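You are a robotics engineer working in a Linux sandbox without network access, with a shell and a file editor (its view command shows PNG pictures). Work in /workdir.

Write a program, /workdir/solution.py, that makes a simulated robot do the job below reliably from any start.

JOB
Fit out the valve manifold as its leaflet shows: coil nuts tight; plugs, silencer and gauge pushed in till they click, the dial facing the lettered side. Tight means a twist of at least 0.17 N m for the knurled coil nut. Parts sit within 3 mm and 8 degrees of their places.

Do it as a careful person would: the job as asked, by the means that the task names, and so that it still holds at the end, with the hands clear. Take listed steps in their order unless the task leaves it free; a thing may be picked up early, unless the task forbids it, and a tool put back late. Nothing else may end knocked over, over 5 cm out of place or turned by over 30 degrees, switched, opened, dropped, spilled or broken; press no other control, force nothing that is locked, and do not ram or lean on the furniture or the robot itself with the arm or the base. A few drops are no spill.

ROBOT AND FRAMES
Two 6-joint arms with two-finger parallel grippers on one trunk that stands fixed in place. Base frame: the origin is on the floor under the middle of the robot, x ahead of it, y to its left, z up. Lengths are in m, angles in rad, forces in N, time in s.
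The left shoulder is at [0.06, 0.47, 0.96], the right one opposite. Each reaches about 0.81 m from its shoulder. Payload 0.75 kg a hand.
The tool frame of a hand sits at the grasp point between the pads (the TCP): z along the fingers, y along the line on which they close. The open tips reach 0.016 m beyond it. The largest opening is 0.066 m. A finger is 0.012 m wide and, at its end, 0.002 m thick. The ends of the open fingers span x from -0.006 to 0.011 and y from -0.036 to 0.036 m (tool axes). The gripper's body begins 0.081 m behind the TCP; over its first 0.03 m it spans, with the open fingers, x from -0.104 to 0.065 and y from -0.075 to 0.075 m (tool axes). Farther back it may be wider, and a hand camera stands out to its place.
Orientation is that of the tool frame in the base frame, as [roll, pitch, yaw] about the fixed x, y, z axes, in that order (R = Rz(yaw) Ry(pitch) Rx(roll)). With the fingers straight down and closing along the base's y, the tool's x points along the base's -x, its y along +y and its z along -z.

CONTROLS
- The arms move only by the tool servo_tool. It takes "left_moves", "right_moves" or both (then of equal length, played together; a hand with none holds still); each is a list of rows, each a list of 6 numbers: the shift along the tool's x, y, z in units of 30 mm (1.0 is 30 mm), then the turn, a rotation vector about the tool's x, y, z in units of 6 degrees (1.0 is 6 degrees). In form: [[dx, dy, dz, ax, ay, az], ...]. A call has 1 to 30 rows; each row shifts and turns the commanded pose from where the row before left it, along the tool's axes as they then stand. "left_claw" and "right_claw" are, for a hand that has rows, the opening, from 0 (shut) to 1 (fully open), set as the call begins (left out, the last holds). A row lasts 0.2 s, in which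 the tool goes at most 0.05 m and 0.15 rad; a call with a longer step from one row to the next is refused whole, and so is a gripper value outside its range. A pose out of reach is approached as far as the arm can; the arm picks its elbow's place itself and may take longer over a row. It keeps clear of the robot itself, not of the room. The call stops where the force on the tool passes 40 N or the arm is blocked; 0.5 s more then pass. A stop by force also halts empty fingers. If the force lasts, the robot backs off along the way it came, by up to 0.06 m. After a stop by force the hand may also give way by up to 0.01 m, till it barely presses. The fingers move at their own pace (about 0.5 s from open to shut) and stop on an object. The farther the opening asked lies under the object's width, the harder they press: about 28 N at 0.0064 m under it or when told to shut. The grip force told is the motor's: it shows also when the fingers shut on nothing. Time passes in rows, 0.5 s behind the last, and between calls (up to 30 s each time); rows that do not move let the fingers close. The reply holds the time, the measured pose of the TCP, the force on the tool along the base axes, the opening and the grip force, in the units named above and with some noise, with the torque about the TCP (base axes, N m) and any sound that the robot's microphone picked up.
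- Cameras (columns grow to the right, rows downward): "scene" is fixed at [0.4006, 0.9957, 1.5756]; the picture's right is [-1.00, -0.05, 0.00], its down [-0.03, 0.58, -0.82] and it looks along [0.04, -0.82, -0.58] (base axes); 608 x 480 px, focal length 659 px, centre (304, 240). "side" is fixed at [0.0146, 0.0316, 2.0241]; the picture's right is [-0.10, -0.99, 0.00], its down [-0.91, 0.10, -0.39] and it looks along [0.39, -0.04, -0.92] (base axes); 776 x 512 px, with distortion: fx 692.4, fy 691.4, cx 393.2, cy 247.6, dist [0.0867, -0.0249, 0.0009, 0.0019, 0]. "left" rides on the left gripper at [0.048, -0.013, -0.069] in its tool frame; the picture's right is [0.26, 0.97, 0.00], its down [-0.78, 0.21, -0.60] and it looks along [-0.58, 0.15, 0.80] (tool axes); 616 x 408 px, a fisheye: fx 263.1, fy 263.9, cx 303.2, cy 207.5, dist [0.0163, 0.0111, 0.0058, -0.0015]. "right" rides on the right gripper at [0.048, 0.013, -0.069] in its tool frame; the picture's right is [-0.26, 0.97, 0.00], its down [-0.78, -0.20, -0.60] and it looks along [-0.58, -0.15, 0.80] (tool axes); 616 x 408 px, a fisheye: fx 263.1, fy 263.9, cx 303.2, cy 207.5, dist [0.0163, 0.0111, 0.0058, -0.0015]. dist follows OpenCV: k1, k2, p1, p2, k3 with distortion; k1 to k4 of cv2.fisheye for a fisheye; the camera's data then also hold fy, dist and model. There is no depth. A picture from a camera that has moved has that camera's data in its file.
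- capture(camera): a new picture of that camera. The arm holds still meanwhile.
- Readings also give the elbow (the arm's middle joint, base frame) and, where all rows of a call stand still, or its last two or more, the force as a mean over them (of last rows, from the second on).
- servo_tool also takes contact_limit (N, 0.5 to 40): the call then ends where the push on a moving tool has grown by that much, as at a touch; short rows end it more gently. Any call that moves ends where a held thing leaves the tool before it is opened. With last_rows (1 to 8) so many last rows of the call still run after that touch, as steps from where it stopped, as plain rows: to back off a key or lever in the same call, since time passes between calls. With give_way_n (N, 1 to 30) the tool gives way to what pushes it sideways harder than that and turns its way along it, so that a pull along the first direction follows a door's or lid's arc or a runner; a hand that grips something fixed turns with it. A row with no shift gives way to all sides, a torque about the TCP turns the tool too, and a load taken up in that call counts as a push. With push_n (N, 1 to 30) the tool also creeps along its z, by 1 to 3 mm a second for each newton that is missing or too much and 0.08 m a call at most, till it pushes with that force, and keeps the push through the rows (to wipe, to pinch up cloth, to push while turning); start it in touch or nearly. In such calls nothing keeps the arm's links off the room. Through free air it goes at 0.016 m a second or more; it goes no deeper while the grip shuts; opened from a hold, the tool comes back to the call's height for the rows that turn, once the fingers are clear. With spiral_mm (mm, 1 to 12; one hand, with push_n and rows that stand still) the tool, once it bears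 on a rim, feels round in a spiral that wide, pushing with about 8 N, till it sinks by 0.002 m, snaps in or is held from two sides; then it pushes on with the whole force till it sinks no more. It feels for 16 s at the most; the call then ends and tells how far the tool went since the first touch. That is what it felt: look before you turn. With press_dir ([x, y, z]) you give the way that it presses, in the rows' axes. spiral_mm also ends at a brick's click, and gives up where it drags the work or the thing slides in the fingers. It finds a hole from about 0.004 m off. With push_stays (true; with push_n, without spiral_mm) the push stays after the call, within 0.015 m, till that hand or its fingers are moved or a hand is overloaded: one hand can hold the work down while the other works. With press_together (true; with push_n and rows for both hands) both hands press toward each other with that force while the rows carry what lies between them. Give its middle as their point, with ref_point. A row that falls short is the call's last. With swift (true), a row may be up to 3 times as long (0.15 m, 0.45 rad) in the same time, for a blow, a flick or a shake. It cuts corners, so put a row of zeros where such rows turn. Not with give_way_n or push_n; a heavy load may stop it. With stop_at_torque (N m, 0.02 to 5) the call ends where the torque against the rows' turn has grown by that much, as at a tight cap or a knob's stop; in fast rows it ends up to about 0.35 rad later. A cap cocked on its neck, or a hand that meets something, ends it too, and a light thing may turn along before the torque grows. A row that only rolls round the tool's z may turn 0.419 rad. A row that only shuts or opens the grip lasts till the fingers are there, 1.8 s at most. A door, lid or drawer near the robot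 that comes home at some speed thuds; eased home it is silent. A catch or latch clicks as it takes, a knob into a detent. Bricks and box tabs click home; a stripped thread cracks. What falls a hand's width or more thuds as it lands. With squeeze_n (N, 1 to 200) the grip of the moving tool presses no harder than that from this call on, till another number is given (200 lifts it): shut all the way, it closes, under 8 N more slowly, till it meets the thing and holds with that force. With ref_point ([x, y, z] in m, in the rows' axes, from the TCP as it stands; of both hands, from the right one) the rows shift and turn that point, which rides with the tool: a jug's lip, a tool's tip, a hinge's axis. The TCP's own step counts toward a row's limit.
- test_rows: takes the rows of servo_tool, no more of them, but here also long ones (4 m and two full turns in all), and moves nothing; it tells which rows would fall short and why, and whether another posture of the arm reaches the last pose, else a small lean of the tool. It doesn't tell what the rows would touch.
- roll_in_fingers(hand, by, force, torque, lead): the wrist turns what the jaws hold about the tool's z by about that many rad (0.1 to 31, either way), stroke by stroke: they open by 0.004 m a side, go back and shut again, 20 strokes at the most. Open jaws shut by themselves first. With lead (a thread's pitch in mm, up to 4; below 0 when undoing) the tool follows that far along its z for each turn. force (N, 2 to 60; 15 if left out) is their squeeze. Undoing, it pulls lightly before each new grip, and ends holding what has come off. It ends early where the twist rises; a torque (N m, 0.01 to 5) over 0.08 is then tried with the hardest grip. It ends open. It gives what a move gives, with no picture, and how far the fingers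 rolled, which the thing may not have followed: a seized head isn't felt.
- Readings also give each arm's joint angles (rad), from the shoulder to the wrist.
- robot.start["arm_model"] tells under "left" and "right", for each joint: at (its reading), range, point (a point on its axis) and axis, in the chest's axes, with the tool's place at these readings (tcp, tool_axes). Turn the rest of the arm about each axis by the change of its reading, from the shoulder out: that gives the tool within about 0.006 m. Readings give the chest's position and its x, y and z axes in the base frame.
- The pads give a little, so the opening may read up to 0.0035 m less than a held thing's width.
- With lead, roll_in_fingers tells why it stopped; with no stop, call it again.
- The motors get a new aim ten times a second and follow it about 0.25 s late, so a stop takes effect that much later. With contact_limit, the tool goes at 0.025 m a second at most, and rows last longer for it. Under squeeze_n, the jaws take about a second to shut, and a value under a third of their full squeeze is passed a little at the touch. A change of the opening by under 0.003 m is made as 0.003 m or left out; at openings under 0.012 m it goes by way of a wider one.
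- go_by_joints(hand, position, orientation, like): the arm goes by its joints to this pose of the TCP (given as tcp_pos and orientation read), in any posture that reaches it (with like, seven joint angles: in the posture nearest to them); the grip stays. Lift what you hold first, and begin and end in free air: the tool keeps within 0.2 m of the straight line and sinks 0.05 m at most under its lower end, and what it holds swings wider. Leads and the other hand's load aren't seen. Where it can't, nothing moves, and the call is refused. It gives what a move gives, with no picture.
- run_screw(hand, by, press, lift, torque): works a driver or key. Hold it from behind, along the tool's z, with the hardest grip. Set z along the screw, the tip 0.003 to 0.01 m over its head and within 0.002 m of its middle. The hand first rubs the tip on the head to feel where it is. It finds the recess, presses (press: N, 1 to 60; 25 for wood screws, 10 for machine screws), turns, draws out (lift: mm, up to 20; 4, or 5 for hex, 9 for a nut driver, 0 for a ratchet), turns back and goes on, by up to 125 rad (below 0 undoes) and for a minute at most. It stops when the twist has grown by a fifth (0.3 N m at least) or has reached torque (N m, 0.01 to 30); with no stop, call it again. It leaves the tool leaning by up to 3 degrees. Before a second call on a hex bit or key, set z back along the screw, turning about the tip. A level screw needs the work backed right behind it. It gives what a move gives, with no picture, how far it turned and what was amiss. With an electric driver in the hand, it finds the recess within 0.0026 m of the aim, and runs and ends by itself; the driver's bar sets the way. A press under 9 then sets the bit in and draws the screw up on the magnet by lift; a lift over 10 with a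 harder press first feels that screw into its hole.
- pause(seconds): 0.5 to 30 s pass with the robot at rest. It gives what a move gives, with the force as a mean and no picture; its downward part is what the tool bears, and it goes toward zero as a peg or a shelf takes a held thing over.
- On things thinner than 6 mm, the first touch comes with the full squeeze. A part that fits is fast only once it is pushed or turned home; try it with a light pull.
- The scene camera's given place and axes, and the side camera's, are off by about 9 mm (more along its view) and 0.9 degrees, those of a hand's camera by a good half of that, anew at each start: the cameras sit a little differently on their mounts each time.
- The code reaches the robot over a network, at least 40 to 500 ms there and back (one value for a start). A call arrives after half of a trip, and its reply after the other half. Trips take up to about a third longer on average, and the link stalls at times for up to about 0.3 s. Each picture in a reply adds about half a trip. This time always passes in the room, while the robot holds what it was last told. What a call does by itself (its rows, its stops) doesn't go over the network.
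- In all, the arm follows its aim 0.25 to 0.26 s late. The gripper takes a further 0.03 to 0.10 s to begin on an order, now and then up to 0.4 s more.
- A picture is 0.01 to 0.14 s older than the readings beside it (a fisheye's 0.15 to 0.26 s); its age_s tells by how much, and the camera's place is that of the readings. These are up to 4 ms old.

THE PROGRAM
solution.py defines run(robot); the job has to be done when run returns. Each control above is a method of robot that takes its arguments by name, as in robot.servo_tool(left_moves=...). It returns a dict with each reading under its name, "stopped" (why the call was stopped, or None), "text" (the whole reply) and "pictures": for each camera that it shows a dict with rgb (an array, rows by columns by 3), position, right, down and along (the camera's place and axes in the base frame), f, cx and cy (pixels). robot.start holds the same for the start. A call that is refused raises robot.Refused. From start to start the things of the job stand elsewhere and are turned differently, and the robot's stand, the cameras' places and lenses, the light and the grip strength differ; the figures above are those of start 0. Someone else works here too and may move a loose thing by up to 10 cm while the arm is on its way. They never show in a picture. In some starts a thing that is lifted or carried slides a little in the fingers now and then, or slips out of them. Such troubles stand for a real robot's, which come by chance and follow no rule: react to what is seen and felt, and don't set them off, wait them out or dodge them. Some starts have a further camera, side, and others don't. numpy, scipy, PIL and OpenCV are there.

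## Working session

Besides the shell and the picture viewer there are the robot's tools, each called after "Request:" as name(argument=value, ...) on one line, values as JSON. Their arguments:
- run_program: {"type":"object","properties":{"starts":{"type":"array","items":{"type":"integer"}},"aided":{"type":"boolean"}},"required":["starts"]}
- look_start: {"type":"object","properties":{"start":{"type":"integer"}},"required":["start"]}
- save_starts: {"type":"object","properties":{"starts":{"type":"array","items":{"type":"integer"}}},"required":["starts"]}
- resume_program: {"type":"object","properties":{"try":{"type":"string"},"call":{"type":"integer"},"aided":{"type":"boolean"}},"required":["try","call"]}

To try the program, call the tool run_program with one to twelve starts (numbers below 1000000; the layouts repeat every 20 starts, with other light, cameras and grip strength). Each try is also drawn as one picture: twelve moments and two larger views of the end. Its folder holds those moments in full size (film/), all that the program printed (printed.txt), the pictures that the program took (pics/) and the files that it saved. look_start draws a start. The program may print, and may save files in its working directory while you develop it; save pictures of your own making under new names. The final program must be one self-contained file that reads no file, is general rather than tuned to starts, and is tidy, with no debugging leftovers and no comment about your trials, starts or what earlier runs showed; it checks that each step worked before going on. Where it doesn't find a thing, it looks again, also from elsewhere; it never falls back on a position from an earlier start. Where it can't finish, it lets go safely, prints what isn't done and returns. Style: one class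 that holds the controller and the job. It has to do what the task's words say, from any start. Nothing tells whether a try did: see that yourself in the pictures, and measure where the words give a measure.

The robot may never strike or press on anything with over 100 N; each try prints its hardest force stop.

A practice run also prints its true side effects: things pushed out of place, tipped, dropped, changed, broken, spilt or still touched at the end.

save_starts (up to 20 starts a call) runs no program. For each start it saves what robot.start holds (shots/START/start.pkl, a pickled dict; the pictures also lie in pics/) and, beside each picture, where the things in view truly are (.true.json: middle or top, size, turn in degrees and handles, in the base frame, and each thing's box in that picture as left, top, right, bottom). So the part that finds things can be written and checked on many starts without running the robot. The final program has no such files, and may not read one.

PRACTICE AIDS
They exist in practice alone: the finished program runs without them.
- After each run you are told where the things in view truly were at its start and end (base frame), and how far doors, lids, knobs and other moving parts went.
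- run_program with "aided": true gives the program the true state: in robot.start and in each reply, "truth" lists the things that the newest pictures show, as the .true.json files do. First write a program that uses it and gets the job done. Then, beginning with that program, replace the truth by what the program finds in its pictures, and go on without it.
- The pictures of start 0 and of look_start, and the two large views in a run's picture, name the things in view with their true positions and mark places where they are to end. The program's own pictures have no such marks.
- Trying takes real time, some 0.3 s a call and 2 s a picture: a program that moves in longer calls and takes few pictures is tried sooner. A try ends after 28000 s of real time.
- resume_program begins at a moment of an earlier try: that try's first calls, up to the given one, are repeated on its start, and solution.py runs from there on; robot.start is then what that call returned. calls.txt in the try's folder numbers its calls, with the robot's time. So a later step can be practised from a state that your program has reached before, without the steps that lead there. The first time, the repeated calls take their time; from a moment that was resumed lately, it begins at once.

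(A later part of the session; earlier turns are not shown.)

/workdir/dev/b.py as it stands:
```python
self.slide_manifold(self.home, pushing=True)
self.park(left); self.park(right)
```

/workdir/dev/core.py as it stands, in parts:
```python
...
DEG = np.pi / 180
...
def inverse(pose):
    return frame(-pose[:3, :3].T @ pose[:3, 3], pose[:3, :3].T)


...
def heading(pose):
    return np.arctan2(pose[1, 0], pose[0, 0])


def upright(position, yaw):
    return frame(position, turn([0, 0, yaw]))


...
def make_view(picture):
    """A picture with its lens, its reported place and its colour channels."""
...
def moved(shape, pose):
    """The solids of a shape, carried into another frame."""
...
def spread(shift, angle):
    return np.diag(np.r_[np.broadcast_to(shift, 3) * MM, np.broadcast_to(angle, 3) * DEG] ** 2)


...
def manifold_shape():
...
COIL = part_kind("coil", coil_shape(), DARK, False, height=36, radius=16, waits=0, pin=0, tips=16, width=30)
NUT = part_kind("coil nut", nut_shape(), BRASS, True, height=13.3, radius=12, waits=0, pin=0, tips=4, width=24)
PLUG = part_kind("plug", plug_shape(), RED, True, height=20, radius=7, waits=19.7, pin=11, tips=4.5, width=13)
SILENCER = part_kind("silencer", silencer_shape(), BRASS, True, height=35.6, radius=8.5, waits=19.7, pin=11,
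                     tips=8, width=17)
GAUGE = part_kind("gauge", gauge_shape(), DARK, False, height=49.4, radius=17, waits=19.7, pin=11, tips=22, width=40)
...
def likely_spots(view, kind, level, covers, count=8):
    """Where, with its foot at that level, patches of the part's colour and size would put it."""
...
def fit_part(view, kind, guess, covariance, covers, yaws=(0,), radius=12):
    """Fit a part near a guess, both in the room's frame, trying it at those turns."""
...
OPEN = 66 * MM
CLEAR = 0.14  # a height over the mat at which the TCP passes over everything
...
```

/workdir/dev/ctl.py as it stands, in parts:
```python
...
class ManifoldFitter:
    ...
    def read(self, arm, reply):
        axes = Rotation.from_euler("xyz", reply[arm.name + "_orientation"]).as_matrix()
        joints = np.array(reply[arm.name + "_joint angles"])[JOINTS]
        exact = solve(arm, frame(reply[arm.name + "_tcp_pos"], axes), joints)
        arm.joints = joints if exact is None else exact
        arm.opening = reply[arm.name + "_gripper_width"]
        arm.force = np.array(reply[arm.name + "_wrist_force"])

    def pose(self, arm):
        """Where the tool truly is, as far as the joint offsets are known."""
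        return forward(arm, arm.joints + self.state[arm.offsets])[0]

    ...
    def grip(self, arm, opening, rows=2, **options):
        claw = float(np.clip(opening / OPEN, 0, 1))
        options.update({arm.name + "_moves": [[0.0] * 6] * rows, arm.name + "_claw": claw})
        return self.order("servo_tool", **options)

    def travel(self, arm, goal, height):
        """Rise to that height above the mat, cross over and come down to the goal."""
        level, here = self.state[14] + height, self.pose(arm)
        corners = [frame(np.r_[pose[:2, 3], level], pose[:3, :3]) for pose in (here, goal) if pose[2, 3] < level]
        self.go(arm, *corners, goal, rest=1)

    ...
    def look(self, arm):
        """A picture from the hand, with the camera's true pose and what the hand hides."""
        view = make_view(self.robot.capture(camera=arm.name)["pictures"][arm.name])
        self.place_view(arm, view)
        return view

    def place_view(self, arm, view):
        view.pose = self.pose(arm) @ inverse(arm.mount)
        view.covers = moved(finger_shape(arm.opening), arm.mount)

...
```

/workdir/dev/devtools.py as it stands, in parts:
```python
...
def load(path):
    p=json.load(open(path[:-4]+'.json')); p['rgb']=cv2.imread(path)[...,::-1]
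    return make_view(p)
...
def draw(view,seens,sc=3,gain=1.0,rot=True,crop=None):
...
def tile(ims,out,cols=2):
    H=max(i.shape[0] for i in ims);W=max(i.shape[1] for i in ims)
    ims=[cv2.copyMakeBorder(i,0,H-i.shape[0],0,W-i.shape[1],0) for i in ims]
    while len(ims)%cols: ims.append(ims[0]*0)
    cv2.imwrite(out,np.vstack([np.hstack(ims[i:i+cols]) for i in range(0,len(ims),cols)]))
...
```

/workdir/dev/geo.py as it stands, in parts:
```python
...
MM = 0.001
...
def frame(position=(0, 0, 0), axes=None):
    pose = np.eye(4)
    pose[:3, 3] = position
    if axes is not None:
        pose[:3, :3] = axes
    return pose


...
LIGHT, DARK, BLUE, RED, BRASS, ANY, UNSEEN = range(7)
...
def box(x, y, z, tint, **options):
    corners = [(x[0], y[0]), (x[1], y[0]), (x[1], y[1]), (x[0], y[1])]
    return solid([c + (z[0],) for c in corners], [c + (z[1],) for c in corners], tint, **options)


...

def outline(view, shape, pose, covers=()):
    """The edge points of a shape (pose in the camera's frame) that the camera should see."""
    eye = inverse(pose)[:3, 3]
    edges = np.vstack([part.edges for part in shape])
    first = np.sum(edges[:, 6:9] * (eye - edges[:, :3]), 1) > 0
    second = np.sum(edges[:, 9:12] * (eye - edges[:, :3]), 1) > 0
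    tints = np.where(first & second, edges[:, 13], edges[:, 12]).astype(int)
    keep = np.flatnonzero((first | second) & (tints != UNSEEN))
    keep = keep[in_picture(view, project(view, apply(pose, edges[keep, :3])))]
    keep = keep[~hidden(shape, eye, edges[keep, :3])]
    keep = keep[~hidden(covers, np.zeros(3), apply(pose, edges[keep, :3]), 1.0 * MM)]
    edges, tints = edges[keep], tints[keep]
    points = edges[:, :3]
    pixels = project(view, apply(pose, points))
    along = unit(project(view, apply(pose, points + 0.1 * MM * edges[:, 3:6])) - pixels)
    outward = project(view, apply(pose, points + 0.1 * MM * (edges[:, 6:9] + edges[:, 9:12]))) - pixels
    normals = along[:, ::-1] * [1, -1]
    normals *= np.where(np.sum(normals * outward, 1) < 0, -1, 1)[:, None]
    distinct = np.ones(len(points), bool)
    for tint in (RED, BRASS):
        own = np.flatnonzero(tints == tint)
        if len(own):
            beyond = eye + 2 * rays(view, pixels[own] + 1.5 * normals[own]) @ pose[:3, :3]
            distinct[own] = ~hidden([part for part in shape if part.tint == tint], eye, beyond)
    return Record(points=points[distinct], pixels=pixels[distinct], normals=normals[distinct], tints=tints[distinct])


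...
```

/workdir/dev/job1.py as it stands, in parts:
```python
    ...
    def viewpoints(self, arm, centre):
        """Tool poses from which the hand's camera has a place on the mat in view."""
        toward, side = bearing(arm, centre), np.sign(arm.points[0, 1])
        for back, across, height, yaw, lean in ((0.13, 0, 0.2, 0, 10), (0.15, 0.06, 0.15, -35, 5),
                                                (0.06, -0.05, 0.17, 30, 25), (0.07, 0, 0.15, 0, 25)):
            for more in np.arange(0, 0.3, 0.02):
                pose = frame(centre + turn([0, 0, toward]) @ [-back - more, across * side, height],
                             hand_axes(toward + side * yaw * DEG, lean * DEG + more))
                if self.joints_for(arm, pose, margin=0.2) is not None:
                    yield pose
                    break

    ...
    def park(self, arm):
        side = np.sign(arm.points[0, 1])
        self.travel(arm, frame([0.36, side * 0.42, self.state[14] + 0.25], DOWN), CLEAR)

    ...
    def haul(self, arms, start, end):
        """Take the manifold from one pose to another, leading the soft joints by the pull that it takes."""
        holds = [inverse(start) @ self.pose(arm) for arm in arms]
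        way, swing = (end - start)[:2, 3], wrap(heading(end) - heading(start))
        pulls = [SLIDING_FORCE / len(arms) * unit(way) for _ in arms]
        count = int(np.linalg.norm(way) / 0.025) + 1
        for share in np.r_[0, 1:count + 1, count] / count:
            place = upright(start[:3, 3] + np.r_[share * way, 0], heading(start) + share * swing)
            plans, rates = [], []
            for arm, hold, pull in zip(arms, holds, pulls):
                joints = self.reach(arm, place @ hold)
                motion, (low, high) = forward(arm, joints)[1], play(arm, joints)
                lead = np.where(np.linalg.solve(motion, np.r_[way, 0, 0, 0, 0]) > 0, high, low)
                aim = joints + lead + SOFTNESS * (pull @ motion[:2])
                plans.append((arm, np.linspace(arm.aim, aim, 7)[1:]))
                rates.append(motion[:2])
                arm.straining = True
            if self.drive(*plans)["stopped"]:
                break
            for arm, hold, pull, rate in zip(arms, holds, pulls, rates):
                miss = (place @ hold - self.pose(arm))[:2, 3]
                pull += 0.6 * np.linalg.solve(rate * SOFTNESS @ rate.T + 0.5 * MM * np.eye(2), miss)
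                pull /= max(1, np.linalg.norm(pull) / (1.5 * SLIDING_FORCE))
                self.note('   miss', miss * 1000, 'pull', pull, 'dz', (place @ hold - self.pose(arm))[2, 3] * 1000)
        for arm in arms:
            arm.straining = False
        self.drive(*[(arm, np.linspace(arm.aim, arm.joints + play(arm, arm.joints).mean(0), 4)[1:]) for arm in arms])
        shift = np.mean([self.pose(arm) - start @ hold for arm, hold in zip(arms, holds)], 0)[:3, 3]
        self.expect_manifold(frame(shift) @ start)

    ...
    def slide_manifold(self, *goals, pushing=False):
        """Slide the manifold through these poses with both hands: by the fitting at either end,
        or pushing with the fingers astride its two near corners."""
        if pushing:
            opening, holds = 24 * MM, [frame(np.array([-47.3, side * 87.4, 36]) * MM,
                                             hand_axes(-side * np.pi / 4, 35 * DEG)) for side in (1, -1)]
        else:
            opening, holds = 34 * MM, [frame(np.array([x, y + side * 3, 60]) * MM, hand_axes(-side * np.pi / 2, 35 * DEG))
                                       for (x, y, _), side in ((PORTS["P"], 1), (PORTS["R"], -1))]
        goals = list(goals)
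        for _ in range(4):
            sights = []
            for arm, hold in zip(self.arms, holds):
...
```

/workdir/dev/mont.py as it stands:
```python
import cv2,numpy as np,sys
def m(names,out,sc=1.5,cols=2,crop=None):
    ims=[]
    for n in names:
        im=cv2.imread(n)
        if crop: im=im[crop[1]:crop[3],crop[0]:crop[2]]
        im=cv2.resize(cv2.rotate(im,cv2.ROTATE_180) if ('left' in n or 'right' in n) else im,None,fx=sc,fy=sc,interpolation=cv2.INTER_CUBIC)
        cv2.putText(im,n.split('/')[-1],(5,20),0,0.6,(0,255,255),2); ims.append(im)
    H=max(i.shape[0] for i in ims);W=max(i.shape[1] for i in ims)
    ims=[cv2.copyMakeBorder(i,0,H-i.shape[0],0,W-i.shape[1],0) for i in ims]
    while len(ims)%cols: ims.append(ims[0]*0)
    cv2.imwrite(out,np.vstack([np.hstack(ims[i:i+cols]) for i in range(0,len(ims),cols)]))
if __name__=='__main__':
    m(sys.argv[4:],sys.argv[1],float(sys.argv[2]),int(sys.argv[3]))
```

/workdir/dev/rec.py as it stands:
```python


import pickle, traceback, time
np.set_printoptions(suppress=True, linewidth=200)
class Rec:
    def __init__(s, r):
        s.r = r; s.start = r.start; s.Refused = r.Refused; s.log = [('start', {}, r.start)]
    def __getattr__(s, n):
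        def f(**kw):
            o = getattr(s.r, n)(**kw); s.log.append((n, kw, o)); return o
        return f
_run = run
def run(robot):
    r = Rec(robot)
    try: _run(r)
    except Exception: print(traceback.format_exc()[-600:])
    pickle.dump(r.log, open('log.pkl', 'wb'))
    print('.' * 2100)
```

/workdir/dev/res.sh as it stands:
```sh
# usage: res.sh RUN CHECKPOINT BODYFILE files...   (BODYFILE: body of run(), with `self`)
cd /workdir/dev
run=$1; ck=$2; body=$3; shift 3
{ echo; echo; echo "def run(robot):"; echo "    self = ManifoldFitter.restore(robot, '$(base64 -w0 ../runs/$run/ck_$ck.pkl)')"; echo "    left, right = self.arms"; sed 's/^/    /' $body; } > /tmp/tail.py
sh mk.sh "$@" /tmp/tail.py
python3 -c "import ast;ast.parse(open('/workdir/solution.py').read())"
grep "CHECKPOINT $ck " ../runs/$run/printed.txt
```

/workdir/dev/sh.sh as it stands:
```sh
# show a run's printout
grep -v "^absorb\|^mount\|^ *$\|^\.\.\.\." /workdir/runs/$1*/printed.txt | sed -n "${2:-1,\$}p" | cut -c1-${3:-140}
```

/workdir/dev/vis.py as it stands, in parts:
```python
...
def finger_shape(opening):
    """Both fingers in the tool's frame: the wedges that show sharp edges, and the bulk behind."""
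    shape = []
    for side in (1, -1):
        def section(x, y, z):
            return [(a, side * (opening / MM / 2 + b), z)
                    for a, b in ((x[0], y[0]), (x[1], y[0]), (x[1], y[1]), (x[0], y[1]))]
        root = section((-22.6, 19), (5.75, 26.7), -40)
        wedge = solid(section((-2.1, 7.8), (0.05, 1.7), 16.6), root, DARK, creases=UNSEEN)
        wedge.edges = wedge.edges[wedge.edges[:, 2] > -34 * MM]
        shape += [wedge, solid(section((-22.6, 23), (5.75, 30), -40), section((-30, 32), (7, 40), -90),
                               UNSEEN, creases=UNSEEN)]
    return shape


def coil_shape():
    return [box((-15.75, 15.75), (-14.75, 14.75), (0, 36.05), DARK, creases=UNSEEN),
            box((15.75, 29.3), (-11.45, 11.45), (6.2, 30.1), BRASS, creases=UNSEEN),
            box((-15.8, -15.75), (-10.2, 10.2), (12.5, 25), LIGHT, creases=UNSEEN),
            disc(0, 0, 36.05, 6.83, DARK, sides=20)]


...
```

```bash
cd /workdir/dev; ls ../runs | tail -2; sh sh.sh 013 1,50 110
```

```text
012_start6
013_start6
 #1[176] l servo 2 {'left_claw': 0.36363636363636365} p [358.7 421.4 993. ] F [-1 -1 -7] w 23.8 g 0 Tz 0.02 
 #2[182] l servo 21  p [341.2  84.  812.9] F [ 0 -2  4] w 23.8 g 0 Tz 0.18 
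fit015 manifold sup 0.83 469 [399.54 -24.46 745.17] [-0.15  0.21 -0.03]
slide miss [-156.46    3.39   -1.68    0.      0.    -10.04]
 #4[184] r servo 2 {'right_claw': 0.36363636363636365} p [ 368.1 -117.2  838.3] F [-1 -1 -5] w 24.3 g 0 Tz -0.
 #5[192] r servo 30  p [ 337.6 -125.6  816.3] F [-4 -6  4] w 24.3 g 0 Tz -0.21 
fit016 manifold sup 0.72 484 [397.3  -20.81 744.84] [0.25 0.17 0.96]
slide miss [-157.16    4.58   -1.26    0.      0.     -6.99]
 #7[195] l servo 6  p [350.1  65.3 783.9] F [0 0 0] w 24.6 g 3 Tz -0.10 stopped in row 6 (left hand): the forc
shing=True)
    ~~~~~~~~~~~~~~~~~~~^^^^^^^^^^^^^^^^^^^^^^^^^
  File "solution.py", line 936, in slide_manifold
    self.go(arm, seen @ hold @ frame((0, 0, -15 * MM)), seen @ hold, stride=0.008)
    ~~~~~~~^^^^^^^^^^^^^^^^^^^^^^^^^^^^^^^^^^^^^^^^^^^^^^^^^^^^^^^^^^^^^^^^^^^^^^^
  File "solution.py", line 690, in go
    raise Trouble("the %s arm was stopped: %s" % (arm.name, reply["stopped"]))
<run_path>.Trouble: the left arm was stopped: stopped in row 6 (left hand): the force on the tool passed its l
```

```bash
cd /workdir/runs/013_start6; ls . film pics | head -40; python3 ../../dev/mont.py /tmp/m.png 0.65 2 fit015.jpg fit016.jpg
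```

```text
.:
calls.txt
film
film.png
fit015.jpg
fit016.jpg
log.pkl
pics
printed.txt
solution.py

film:
00_0s.png
01_18s.png
02_46s.png
03_62s.png
04_77s.png
05_89s.png
06_109s.png
07_122s.png
08_138s.png
09_156s.png
10_185s.png
11_195s.png

pics:
103_left.json
103_left.png
107_right.json
107_right.png
```

View /tmp/m.png

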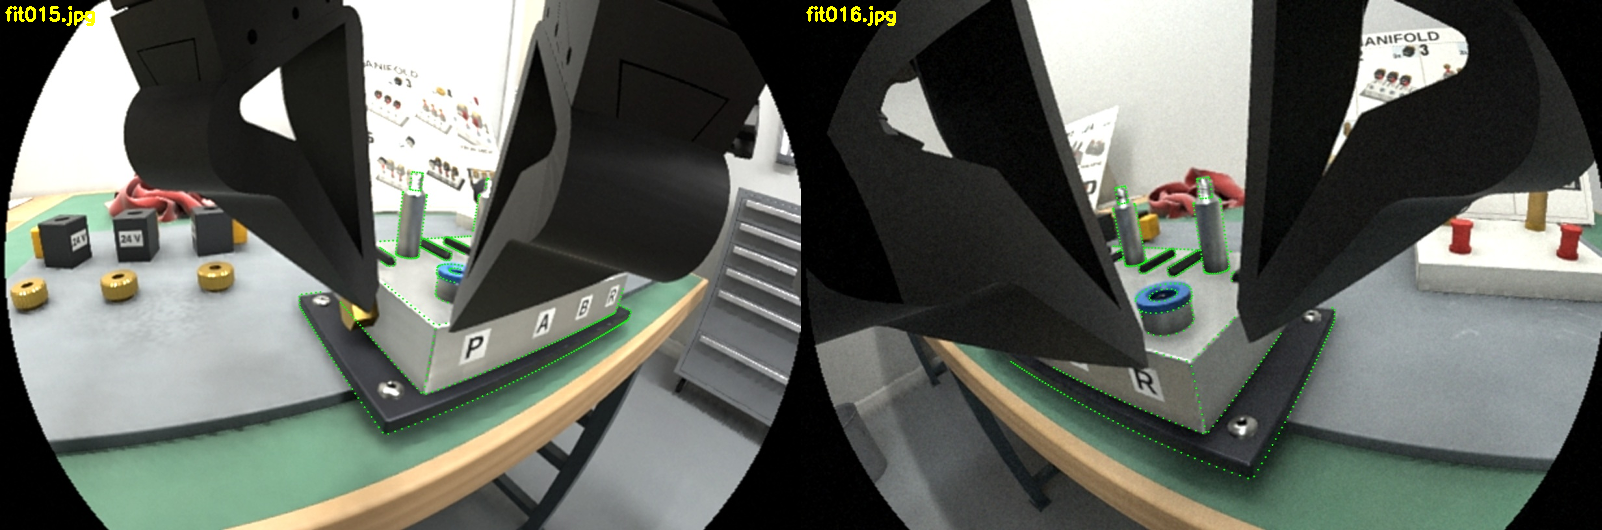

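View /workdir/runs/013_start6/film.png

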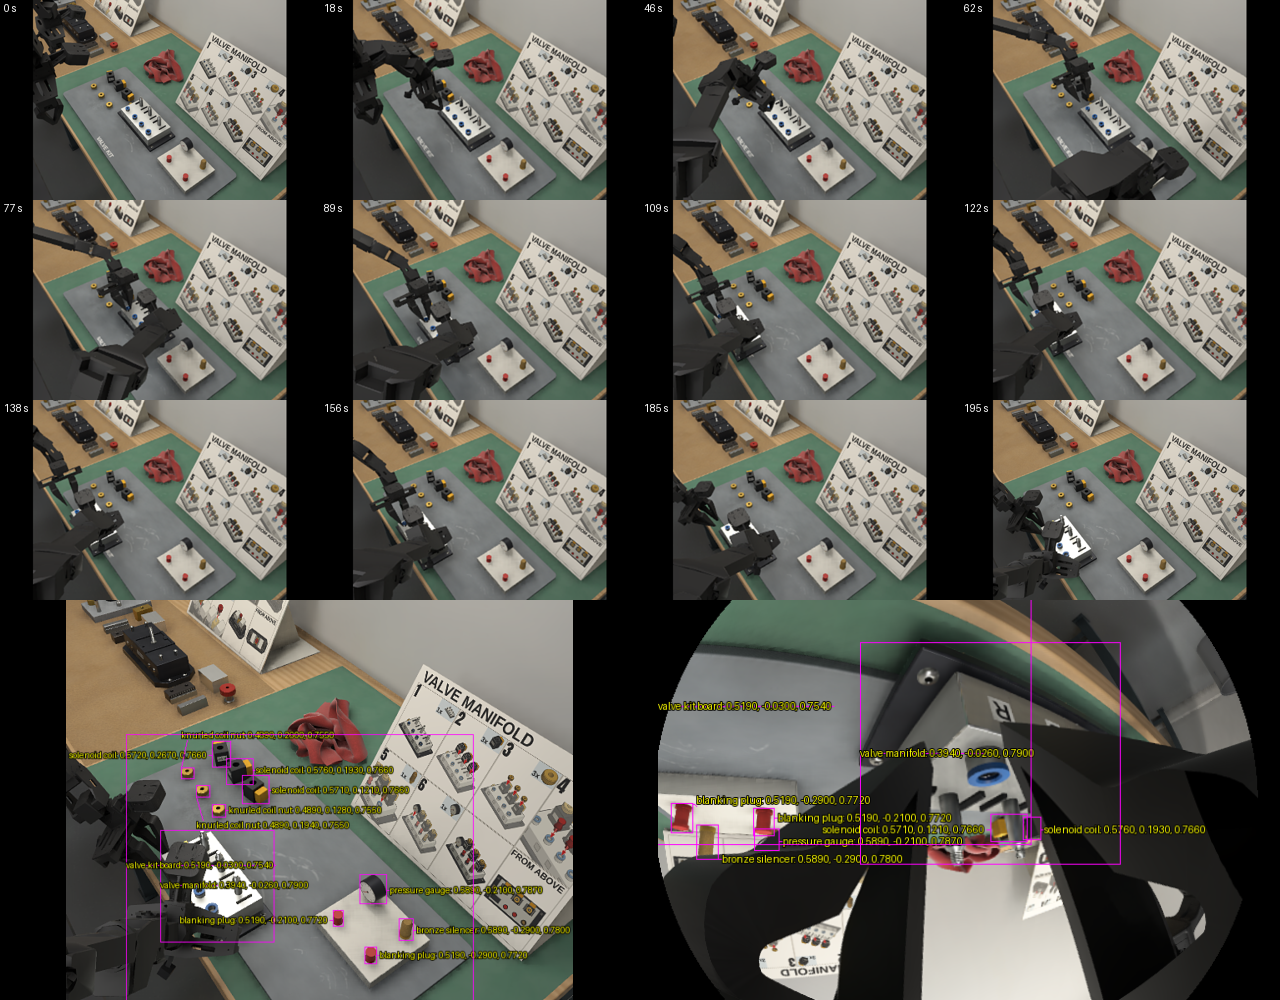

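```bash
cd /workdir/dev; python3 - <<'E'
s=open('job1.py').read()
s=s.replace("np.array([-47.3, side * 87.4, 36])","np.array([-55, side * 93, 37])")
s=s.replace('''                miss = (place @ hold - self.pose(arm))[:2, 3]
''','''                if share == 0:
                    hold[:2, 3] = (inverse(start) @ self.pose(arm))[:2, 3]
                miss = (place @ hold - self.pose(arm))[:2, 3]
''')
open('job1.py','w').write(s)
s=open('rec.py').read()
s=s.replace("print('.' * 2100)","print('-' * 2100)")
open('rec.py','w').write(s)
E
sh res.sh 012_start6 R b.py job1.py
```

```text
CHECKPOINT R call 77
```

Request:
resume_program(try="012_start6", call=77)

```text
start 6: the program ran to its end; ended at 245 s after 27 calls; force stops 0; side effects: none; picture: runs/014_start6/film.png
truly, at the start (base frame, m): solenoid coil middle [0.572, 0.267, 0.766], turned -20.0 degrees; solenoid coil middle [0.577, 0.193, 0.766], turned -98.0 degrees; solenoid coil middle [0.571, 0.121, 0.766], turned -170.0 degrees; knurled coil nut middle [0.49, 0.26, 0.755], turned -90.0 degrees; knurled coil nut middle [0.49, 0.194, 0.755], turned -90.0 degrees; knurled coil nut middle [0.49, 0.128, 0.755], turned -90.0 degrees; pressure gauge middle [0.59, -0.21, 0.787], turned -90.0 degrees; blanking plug middle [0.52, -0.21, 0.772], turned -90.0 degrees; blanking plug middle [0.52, -0.29, 0.772], turned -90.0 degrees; bronze silencer middle [0.59, -0.29, 0.78], turned -90.0 degrees; valve manifold middle [0.55, -0.03, 0.79], turned -90.0 degrees; valve kit board middle [0.52, -0.03, 0.754], turned -90.0 degrees
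truly, at the end (base frame, m): solenoid coil middle [0.573, 0.267, 0.766], turned -20.0 degrees; solenoid coil middle [0.577, 0.193, 0.766], turned -98.0 degrees; solenoid coil middle [0.571, 0.121, 0.766], turned -170.0 degrees; knurled coil nut middle [0.49, 0.26, 0.755], turned -90.0 degrees; knurled coil nut middle [0.49, 0.194, 0.755], turned -90.0 degrees; knurled coil nut middle [0.49, 0.128, 0.755], turned -90.0 degrees; pressure gauge middle [0.59, -0.21, 0.787], turned -90.0 degrees; blanking plug middle [0.52, -0.21, 0.772], turned -90.0 degrees; blanking plug middle [0.52, -0.29, 0.772], turned -90.0 degrees; bronze silencer middle [0.59, -0.29, 0.78], turned -90.0 degrees; sliding jaw middle [0.61, 0.478, 0.751], turned 92.0 degrees; fixed jaw middle [0.61, 0.542, 0.751], turned 92.0 degrees; clamping knob middle [0.697, 0.458, 0.758], turned -90.0 degrees; aluminium billet middle [0.701, 0.54, 0.757], turned 2.0 degrees
] F [ 9 -7 -5] w 23.8 g 0 Tz -0.03 
fit017 manifold sup 0.85 528 [557.67 -24.21 745.33] [-0.06 -0.01  0.44]
absorb 0.3 [ -2.    -0.57  11.96 -28.71 -21.64 -37.47] [557.64 -24.11 745.15   7.77]
slide miss [ 0.83  0.39 -1.29  0.    0.   -6.64]
 #26[240] l servo 20  p [354.9 420.  995.4] F [ 2 -2 -6] w 23.8 g 0 Tz 0.03 
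 #27[244] r servo 18  p [ 358.5 -421.2  997.8] F [ 1  2 -7] w 24.3 g 0 Tz 0.00 
------------------------------------------------------------------------------------------------------------------------------------------------------------------------------------------------------------------------------------------------------------------------------------------------------------------------------------------------------------------------------------------------------------------------------------------------------------------------------------------------------------------------------------------------------------------------------------------------------------------------------------------------------------------------------------------------------------------------------------------------------------------------------------------------------------------------------------------------------------------------------------------------------------------------------------------------------------------------------------------------------------------------------------------------------------------------------------------------------------------------------------------------------------------------------------------------------------------------------------------------------------------------------------------------------------------------------------------------------------------------------------------------------------------------------------------------------------------------------------------------------------------------------------------------------------------------------------------------------------------------------------------------------------------------------------------------------------------------------------------------------------------------------------------------------------------------------------------------------------------------------------------------------------------------------------------------------------------------------------------------------------------------------------------------------------------------------------------------------------------------------------------------------------------------------------
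```

```bash
cd /workdir/dev; sed -i 's/\\|^\\.\\.\\.\\./\\|^----/' sh.sh; sh sh.sh 014 9,60 110
```

```text
slide miss [-157.26    4.94   -1.28    0.      0.     -6.65]
 #8[197] l servo 6  p [346.1  69.  782.2] F [-5  7  7] w 23.8 g 0 Tz 0.22 
 #9[205] r servo 29  p [ 344.6 -113.1  784.2] F [-4 -6  5] w 24.3 g 0 Tz 0.09 
 #10[207] l servo 6  p [350.2  67.6 782.5] F [-16  10   9] w 24.6 g 3 Tz -0.45 
 #10[207] r servo 6  p [ 352.8 -117.1  784.1] F [-6 -5  4] w 24.8 g 2 Tz 0.19 
   miss [0. 0.] pull [ 9.5  -0.16] dz 0.21
   miss [-0.  0.] pull [ 9.5  -0.16] dz 0.01
 #11[209] l servo 6  p [364.5  67.  781.6] F [-18  13  10] w 24.6 g 2 Tz -0.28 
 #11[209] r servo 6  p [ 361.5 -120.9  781.7] F [-18  -4   6] w 25.9 g 5 Tz 0.14 
   miss [8.18 0.13] pull [12.82 -1.44] dz 1.08
   miss [13.84  3.4 ] pull [15.53  2.08] dz 2.49
 #12[211] l servo 6  p [390.5  67.4 782.4] F [-15   9   6] w 24.6 g 3 Tz -0.21 
 #12[211] r servo 6  p [ 386.6 -116.   783.8] F [-16  -5   6] w 25.4 g 4 Tz 0.02 
   miss [ 4.49 -0.69] pull [14.7  -2.28] dz 0.28
   miss [11.31 -1.94] pull [19.64  3.27] dz 0.39
 #13[214] l servo 6  p [414.6  65.4 784.7] F [-15   7   5] w 24.6 g 4 Tz -0.18 
 #13[214] r servo 6  p [ 413.4 -118.8  785.1] F [-17  -5   9] w 25.4 g 3 Tz 0.23 
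   miss [2.77 0.91] pull [15.63 -2.29] dz -1.97
   miss [7.02 0.4 ] pull [22.19  4.56] dz -0.94
 #14[216] l servo 6  p [438.9  65.  786.5] F [-19  11   4] w 24.6 g 4 Tz -0.24 
 #14[216] r servo 6  p [ 440.4 -118.5  788.1] F [-18  -4   4] w 25.4 g 2 Tz -0.05 
   miss [0.93 0.9 ] pull [15.86 -2.08] dz -3.84
   miss [ 2.61 -0.29] pull [23.06  4.82] dz -3.97
 #15[218] l servo 6  p [460.1  65.  787.2] F [-23  11   8] w 24.8 g 4 Tz -0.26 
 #15[218] r servo 6  p [ 461.6 -117.   790.6] F [-25 -10  10] w 25.4 g 3 Tz 0.05 
   miss [2.07 0.5 ] pull [16.52 -2.15] dz -4.55
   miss [ 3.99 -2.25] pull [24.13  4.47] dz -6.43
 #16[220] l servo 6  p [483.4  64.1 787.3] F [-26  14   6] w 24.8 g 4 Tz -0.30 
 #16[220] r servo 6  p [ 486.  -117.4  791.1] F [-23  -7   7] w 25.4 g 4 Tz 0.04 
   miss [1.22 0.98] pull [16.82 -1.97] dz -4.58
   miss [ 2.21 -2.23] pull [24.58  3.93] dz -6.9
 #17[223] l servo 6  p [505.   64.1 788.2] F [-30  15   9] w 24.8 g 4 Tz -0.32 
 #17[223] r servo 6  p [ 507.5 -117.5  793. ] F [-28 -10  11] w 25.9 g 5 Tz 0.14 
   miss [1.92 0.49] pull [17.42 -2.07] dz -5.55
   miss [ 3.27 -2.56] pull [25.38  3.47] dz -8.84
 #18[225] l servo 6  p [508.2  64.  788.4] F [-20   8   6] w 25.1 g 4 Tz -0.24 
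 #18[225] r servo 6  p [ 510.6 -117.5  792.9] F [-17  -3   7] w 25.7 g 4 Tz 0.31 
   miss [-1.22  0.57] pull [16.92 -1.7 ] dz -5.69
   miss [ 0.1  -2.61] pull [25.03  2.52] dz -8.76
 #19[226] l servo 3  p [506.   64.4 786.4] F [10 -7 -3] w 23.8 g 0 Tz -0.05 
 #19[226] r servo 3  p [ 493.4 -113.   783.5] F [10  5 -6] w 24.6 g 1 Tz 0.13 
 #20[228] l servo 2 {'left_claw': 0.36363636363636365} p [505.   64.5 785.5] F [ 9 -7 -3] w 23.8 g 0 Tz -0.02 
 #21[229] l servo 2  p [484.3  80.7 818.8] F [ 9 -9 -5] w 23.8 g 0 Tz -0.06 
 #22[231] r servo 2 {'right_claw': 0.36363636363636365} p [ 490.8 -111.7  783.2] F [ 7  3 -4] w 24.3 g 0 Tz 0.
 #23[232] r servo 2  p [ 473.4 -129.4  820.3] F [ 7  6 -7] w 24.3 g 0 Tz -0.17 
 #24[233] l servo 2 {'left_claw': 0.36363636363636365} p [482.3  81.8 819.6] F [ 9 -7 -5] w 23.8 g 0 Tz -0.03 
fit017 manifold sup 0.85 528 [557.67 -24.21 745.33] [-0.06 -0.01  0.44]
slide miss [ 0.83  0.39 -1.29  0.    0.   -6.64]
 #26[240] l servo 20  p [354.9 420.  995.4] F [ 2 -2 -6] w 23.8 g 0 Tz 0.03 
 #27[244] r servo 18  p [ 358.5 -421.2  997.8] F [ 1  2 -7] w 24.3 g 0 Tz 0.00 
```

```bash
cd /workdir/dev; python3 - <<'E'
s=open('geo.py').read()
s=s.replace('''def outline(view''','''def clearance(shape, others, most=10 * MM):
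    """About how far two groups of solids stay apart, up to the most that matters."""
    gap = most
    for one in shape:
        for other in others:
            if np.linalg.norm(one.middle - other.middle) - one.radius - other.radius < gap:
                gap = min(gap, *[(a.edges[::2, :3] @ b.planes[:, :3].T - b.planes[:, 3]).max(1).min()
                                 for a, b in ((one, other), (other, one))])
    return gap


def outline(view''')
open('geo.py','w').write(s)
s=open('vis.py').read()
s=s.replace('''def coil_shape():''','''def hand_shape(opening):
    """The fingers, the camera and the gripper's body, in the tool's frame."""
    return finger_shape(opening) + [box((28, 78), (-34, 34), (-100, -60), UNSEEN, spacing=5),
                                    box((-104, 65), (-75, 75), (-111, -81), UNSEEN, spacing=10)]


def coil_shape():''')
s=s.replace('''        wedge.edges = wedge.edges[wedge.edges[:, 2] > -34 * MM]
''','''        wedge.edges[wedge.edges[:, 2] < -34 * MM, 12] = UNSEEN
''')
open('vis.py','w').write(s)
s=open('dbg.py').read()
s+='''
    def note_view(self, arm, view):
        import pickle
        pickle.dump(dict(i=len(self.robot.log) - 1, arm=arm.name, pose=view.pose, mount=arm.mount, opening=arm.opening, state=self.state.copy(),
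                         held=arm.held and (arm.held.kind.name, arm.held.pose)), open('views.pkl', 'ab'))
'''
open('dbg.py','w').write(s)
s=open('ctl.py').read()
s=s.replace("        self.place_view(arm, view)\n        return view\n","        self.place_view(arm, view)\n        self.note_view(arm, view)\n        return view\n")
open('ctl.py','w').write(s)
s=open('job1.py').read()
s=s.replace("((0.13, 0, 0.2, 0, 10), (0.15","((0.09, 0, 0.19, 0, 18), (0.15")
open('job1.py','w').write(s)
E
cat > b.py <<'E'
self.park(left)
for arm, side in ((left, 1), (right, -1)):
    for c in ((0, 0.22), (-0.03, 0.12)):
        for pose in list(self.viewpoints(arm, self.home[:3, 3] + [c[0], side * c[1], 0]))[:3 if c[0] == 0 else 1]:
            self.grip(arm, OPEN)
            self.travel(arm, pose, CLEAR)
            self.look(arm)
    self.park(arm)
E
sh res.sh 012_start6 L b.py job1.py
```

```text
CHECKPOINT L call 54
```

Request:
resume_program(try="012_start6", call=54)

```text
start 6: the program ran to its end; ended at 185 s after 27 calls; force stops 0; side effects: none; picture: runs/015_start6/film.png
truly, at the start (base frame, m): solenoid coil middle [0.572, 0.267, 0.766], turned -20.0 degrees; solenoid coil middle [0.577, 0.193, 0.766], turned -98.0 degrees; solenoid coil middle [0.571, 0.121, 0.766], turned -170.0 degrees; knurled coil nut middle [0.49, 0.26, 0.755], turned -90.0 degrees; knurled coil nut middle [0.49, 0.194, 0.755], turned -90.0 degrees; knurled coil nut middle [0.49, 0.128, 0.755], turned -90.0 degrees; pressure gauge middle [0.59, -0.21, 0.787], turned -90.0 degrees; blanking plug middle [0.52, -0.21, 0.772], turned -90.0 degrees; blanking plug middle [0.52, -0.29, 0.772], turned -90.0 degrees; bronze silencer middle [0.59, -0.29, 0.78], turned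 -90.0 degrees; valve manifold middle [0.55, -0.03, 0.79], turned -90.0 degrees; valve kit board middle [0.52, -0.03, 0.754], turned -90.0 degrees
truly, at the end (base frame, m): solenoid coil middle [0.572, 0.267, 0.766], turned -20.0 degrees; solenoid coil middle [0.576, 0.194, 0.766], turned -98.0 degrees; solenoid coil middle [0.571, 0.122, 0.766], turned -170.0 degrees; knurled coil nut middle [0.489, 0.261, 0.755], turned -90.0 degrees; knurled coil nut middle [0.489, 0.195, 0.755], turned -90.0 degrees; knurled coil nut middle [0.489, 0.129, 0.755], turned -90.0 degrees; pressure gauge middle [0.589, -0.21, 0.787], turned -90.0 degrees; blanking plug middle [0.519, -0.209, 0.772], turned -90.0 degrees; blanking plug middle [0.519, -0.289, 0.772], turned -90.0 degrees; bronze silencer middle [0.589, -0.29, 0.78], turned -90.0 degrees; sliding jaw middle [0.61, 0.478, 0.751], turned 92.0 degrees; fixed jaw middle [0.61, 0.542, 0.751], turned 92.0 degrees; clamping knob middle [0.697, 0.458, 0.758], turned -90.0 degrees; valve manifold middle [0.394, 0.061, 0.79], turned -92.0 degrees; aluminium billet middle [0.701, 0.54, 0.757], turned 2.0 degrees
} p [ 445.7 -360.6  896.2] F [0 1 3] w 65.9 g 0 Tz -0.07 
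 #22[175] r servo 16  p [ 481.9 -224.4  914.6] F [-8 -7  0] w 65.9 g 0 Tz -0.01 
 #24[177] r servo 2 {'right_claw': 1.0} p [ 482.3 -224.   914.9] F [-6 -5  0] w 65.9 g 0 Tz -0.02 
 #25[180] r servo 10  p [ 450.9 -196.3  933.5] F [ 9  7 -3] w 65.9 g 0 Tz 0.02 
 #27[184] r servo 11  p [ 358.8 -420.6  992. ] F [10  3  0] w 65.9 g 0 Tz -0.05 
-------------------------------------------------------------------------------------------------------------------------------------------------------------------------------------------------------------------------------------------------------------------------------------------------------------------------------------------------------------------------------------------------------------------------------------------------------------------------------------------------------------------------------------------------------------------------------------------------------------------------------------------------------------------------------------------------------------------------------------------------------------------------------------------------------------------------------------------------------------------------------------------------------------------------------------------------------------------------------------------------------------------------------------------------------------------------------------------------------------------------------------------------------------------------------------------------------------------------------------------------------------------------------------------------------------------------------------------------------------------------------------------------------------------------------------------------------------------------------------------------------------------------------------------------------------------------------------------------------------------------------------------------------------------------------------------------------------------------------------------------------------------------------------------------------------------------------------------------------------------------------------------------------------------------------------------------------------------------------------------------------------------------------------------------------------------------------------------------------------------------------------------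-----------------------------------------
```

```bash
cd /workdir/dev; cat >> devtools.py <<'E'
def run_views(run):
    import glob
    d=glob.glob('/workdir/runs/%s*'%run)[0]
    log=pickle.load(open(d+'/log.pkl','rb')); f=open(d+'/views.pkl','rb'); out=[]
    while True:
        try: m=pickle.load(f)
        except EOFError: return out
        v=make_view(log[m['i']][2]['pictures'][m['arm']]); v.pose=m['pose']; v.meta=m
        v.covers=moved(finger_shape(m['opening']),m['mount']); out.append(v)
E
cat > t1.py <<'E'
from devtools import *
import sys,time
ims=[]
for v in run_views(sys.argv[1]):
    st=v.meta['state']; M=upright(st[12:15],st[15]); cov=v.covers+moved(manifold_shape(),inverse(v.pose)@M)
    seens=[]; t=time.time(); print(v.meta['arm'],v.meta['i'])
    for kind in ((COIL,NUT) if v.meta['arm']=='left' else (PLUG,SILENCER,GAUGE)):
        sp=likely_spots(v,kind,st[14]+kind.waits,cov)
        sp=[p for p in sp if 0.35<p[0]<0.70 and abs(p[1])<0.42][:8]
        r=[]
        for p in sp:
            f=fit_part(v,kind,upright(p,0),spread((10,10,2),(1,1,0.1 if kind.round else 15)),cov,(0,) if kind.round else np.arange(24)*15*DEG)
            r.append('(%.0f %.0f %.0f %.0f|%.2f %d)'%(*f.pose[:3,3]*1000,heading(f.pose)/DEG,f.support,f.count))
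            if f.support>0.5: seens.append(outline(v,kind.shape,inverse(v.pose)@f.pose,cov))
        print('  ',kind.name[:6],*r)
    print('   t %.1f'%(time.time()-t))
    ims.append(draw(v,seens,sc=1.3 if 0 else 2))
tile([cv2.resize(i,None,fx=.65,fy=.65,interpolation=cv2.INTER_AREA) for i in (ims[0],ims[3],ims[4],ims[7])],'/tmp/m.png')
E
python3 t1.py 015
```

```text
left 4
   coil (576 134 744 -79|1.00 170) (573 267 746 70|0.92 185) (436 166 745 179|0.44 62) (575 201 745 -8|1.00 170) (474 145 740 -31|0.23 163)
   coil n (495 199 744 0|0.82 141) (497 132 742 0|0.90 139) (495 266 745 -0|0.93 143) (593 286 747 0|0.21 127) (592 97 748 -0|0.36 64) (616 191 741 -0|0.23 119)
   t 1.5
left 7
   coil (575 135 745 -80|1.00 178) (575 200 744 -8|0.98 182) (572 268 747 70|0.99 105) (369 172 754 -93|0.52 62) (619 -275 754 -169|0.61 160) (473 153 738 -38|0.22 164)
   coil n (495 265 743 0|0.91 139) (495 198 743 0|0.97 120) (496 132 743 0|0.93 112) (584 291 746 0|0.62 47) (617 183 750 -0|0.23 110) (619 -372 761 0|0.34 116) (591 88 742 0|0.38 111) (595 -255 770 -0|0.37 116)
   t 1.6
left 10
   coil (575 134 745 -79|0.96 185) (574 266 744 70|0.99 182) (574 200 746 -7|1.00 169) (484 131 744 -177|0.17 75) (491 270 751 58|0.13 170)
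   coil n (496 133 743 -0|0.88 140) (495 200 744 -0|0.85 140) (495 266 744 -0|0.95 139) (598 98 750 0|0.25 115) (600 304 750 0|0.21 112) (622 201 741 0|0.22 115)
   t 1.5
left 13
   coil (576 134 744 -79|0.96 185) (574 267 745 71|1.00 183) (573 200 746 -7|1.00 169) (434 158 743 179|0.59 39) (474 255 738 32|0.13 131)
   coil n (494 266 744 0|0.92 140) (495 200 745 -0|0.93 141) (496 133 744 0|0.81 140) (597 99 750 -0|0.20 118) (601 304 748 0|0.20 116) (620 200 739 -0|0.23 118)
   t 1.4
right 17
   plug (531 -286 764 -0|0.95 57) (529 -206 764 -0|0.94 66)
   silenc (595 -286 770 0|0.78 98)
   gauge (427 -84 770 -91|0.37 52) (604 -203 760 1|0.73 128) (629 -242 759 -90|0.18 82)
   t 1.1
right 20
   plug (531 -284 763 -0|0.97 68) (530 -204 763 0|0.90 72)
   silenc (590 -290 772 0|0.65 97) (600 -284 764 -0|0.96 97) (553 43 786 -0|0.41 96) (473 36 775 0|0.32 96) (482 102 753 0|0.32 97) (352 -318 765 -0|0.06 99) (362 -343 762 -0|0.15 65) (580 -221 775 0|0.04 96)
   gauge (561 80 747 -108|0.53 88) (602 -201 761 1|0.74 135) (572 417 775 -126|0.51 91) (630 283 771 -116|0.35 89) (638 32 786 158|0.36 90) (500 -317 762 -172|0.30 71)
   t 1.8
right 23
   plug (530 -205 764 -0|0.93 58) (532 -286 763 -0|0.97 62)
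   silenc (594 -281 770 0|0.82 96) (601 -284 764 0|1.00 96) (574 -426 777 0|0.05 60) (432 -406 760 -0|0.09 69) (465 -407 759 0|0.07 96) (488 -406 760 0|0.07 97)
   gauge (602 -204 762 1|0.86 128) (632 -256 754 100|0.22 83) (588 -281 772 71|0.30 83) (573 -269 767 -116|0.20 80)
   t 1.4
right 26
   plug (531 -205 764 0|0.94 64) (532 -286 763 0|0.92 66)
   silenc (593 -282 772 0|0.77 98) (603 -285 764 0|0.97 98) (678 -416 758 0|0.10 99)
   gauge (371 -83 760 -1|0.66 35) (409 -70 768 -53|0.23 77) (650 103 759 -84|0.41 89)
   t 1.2
```

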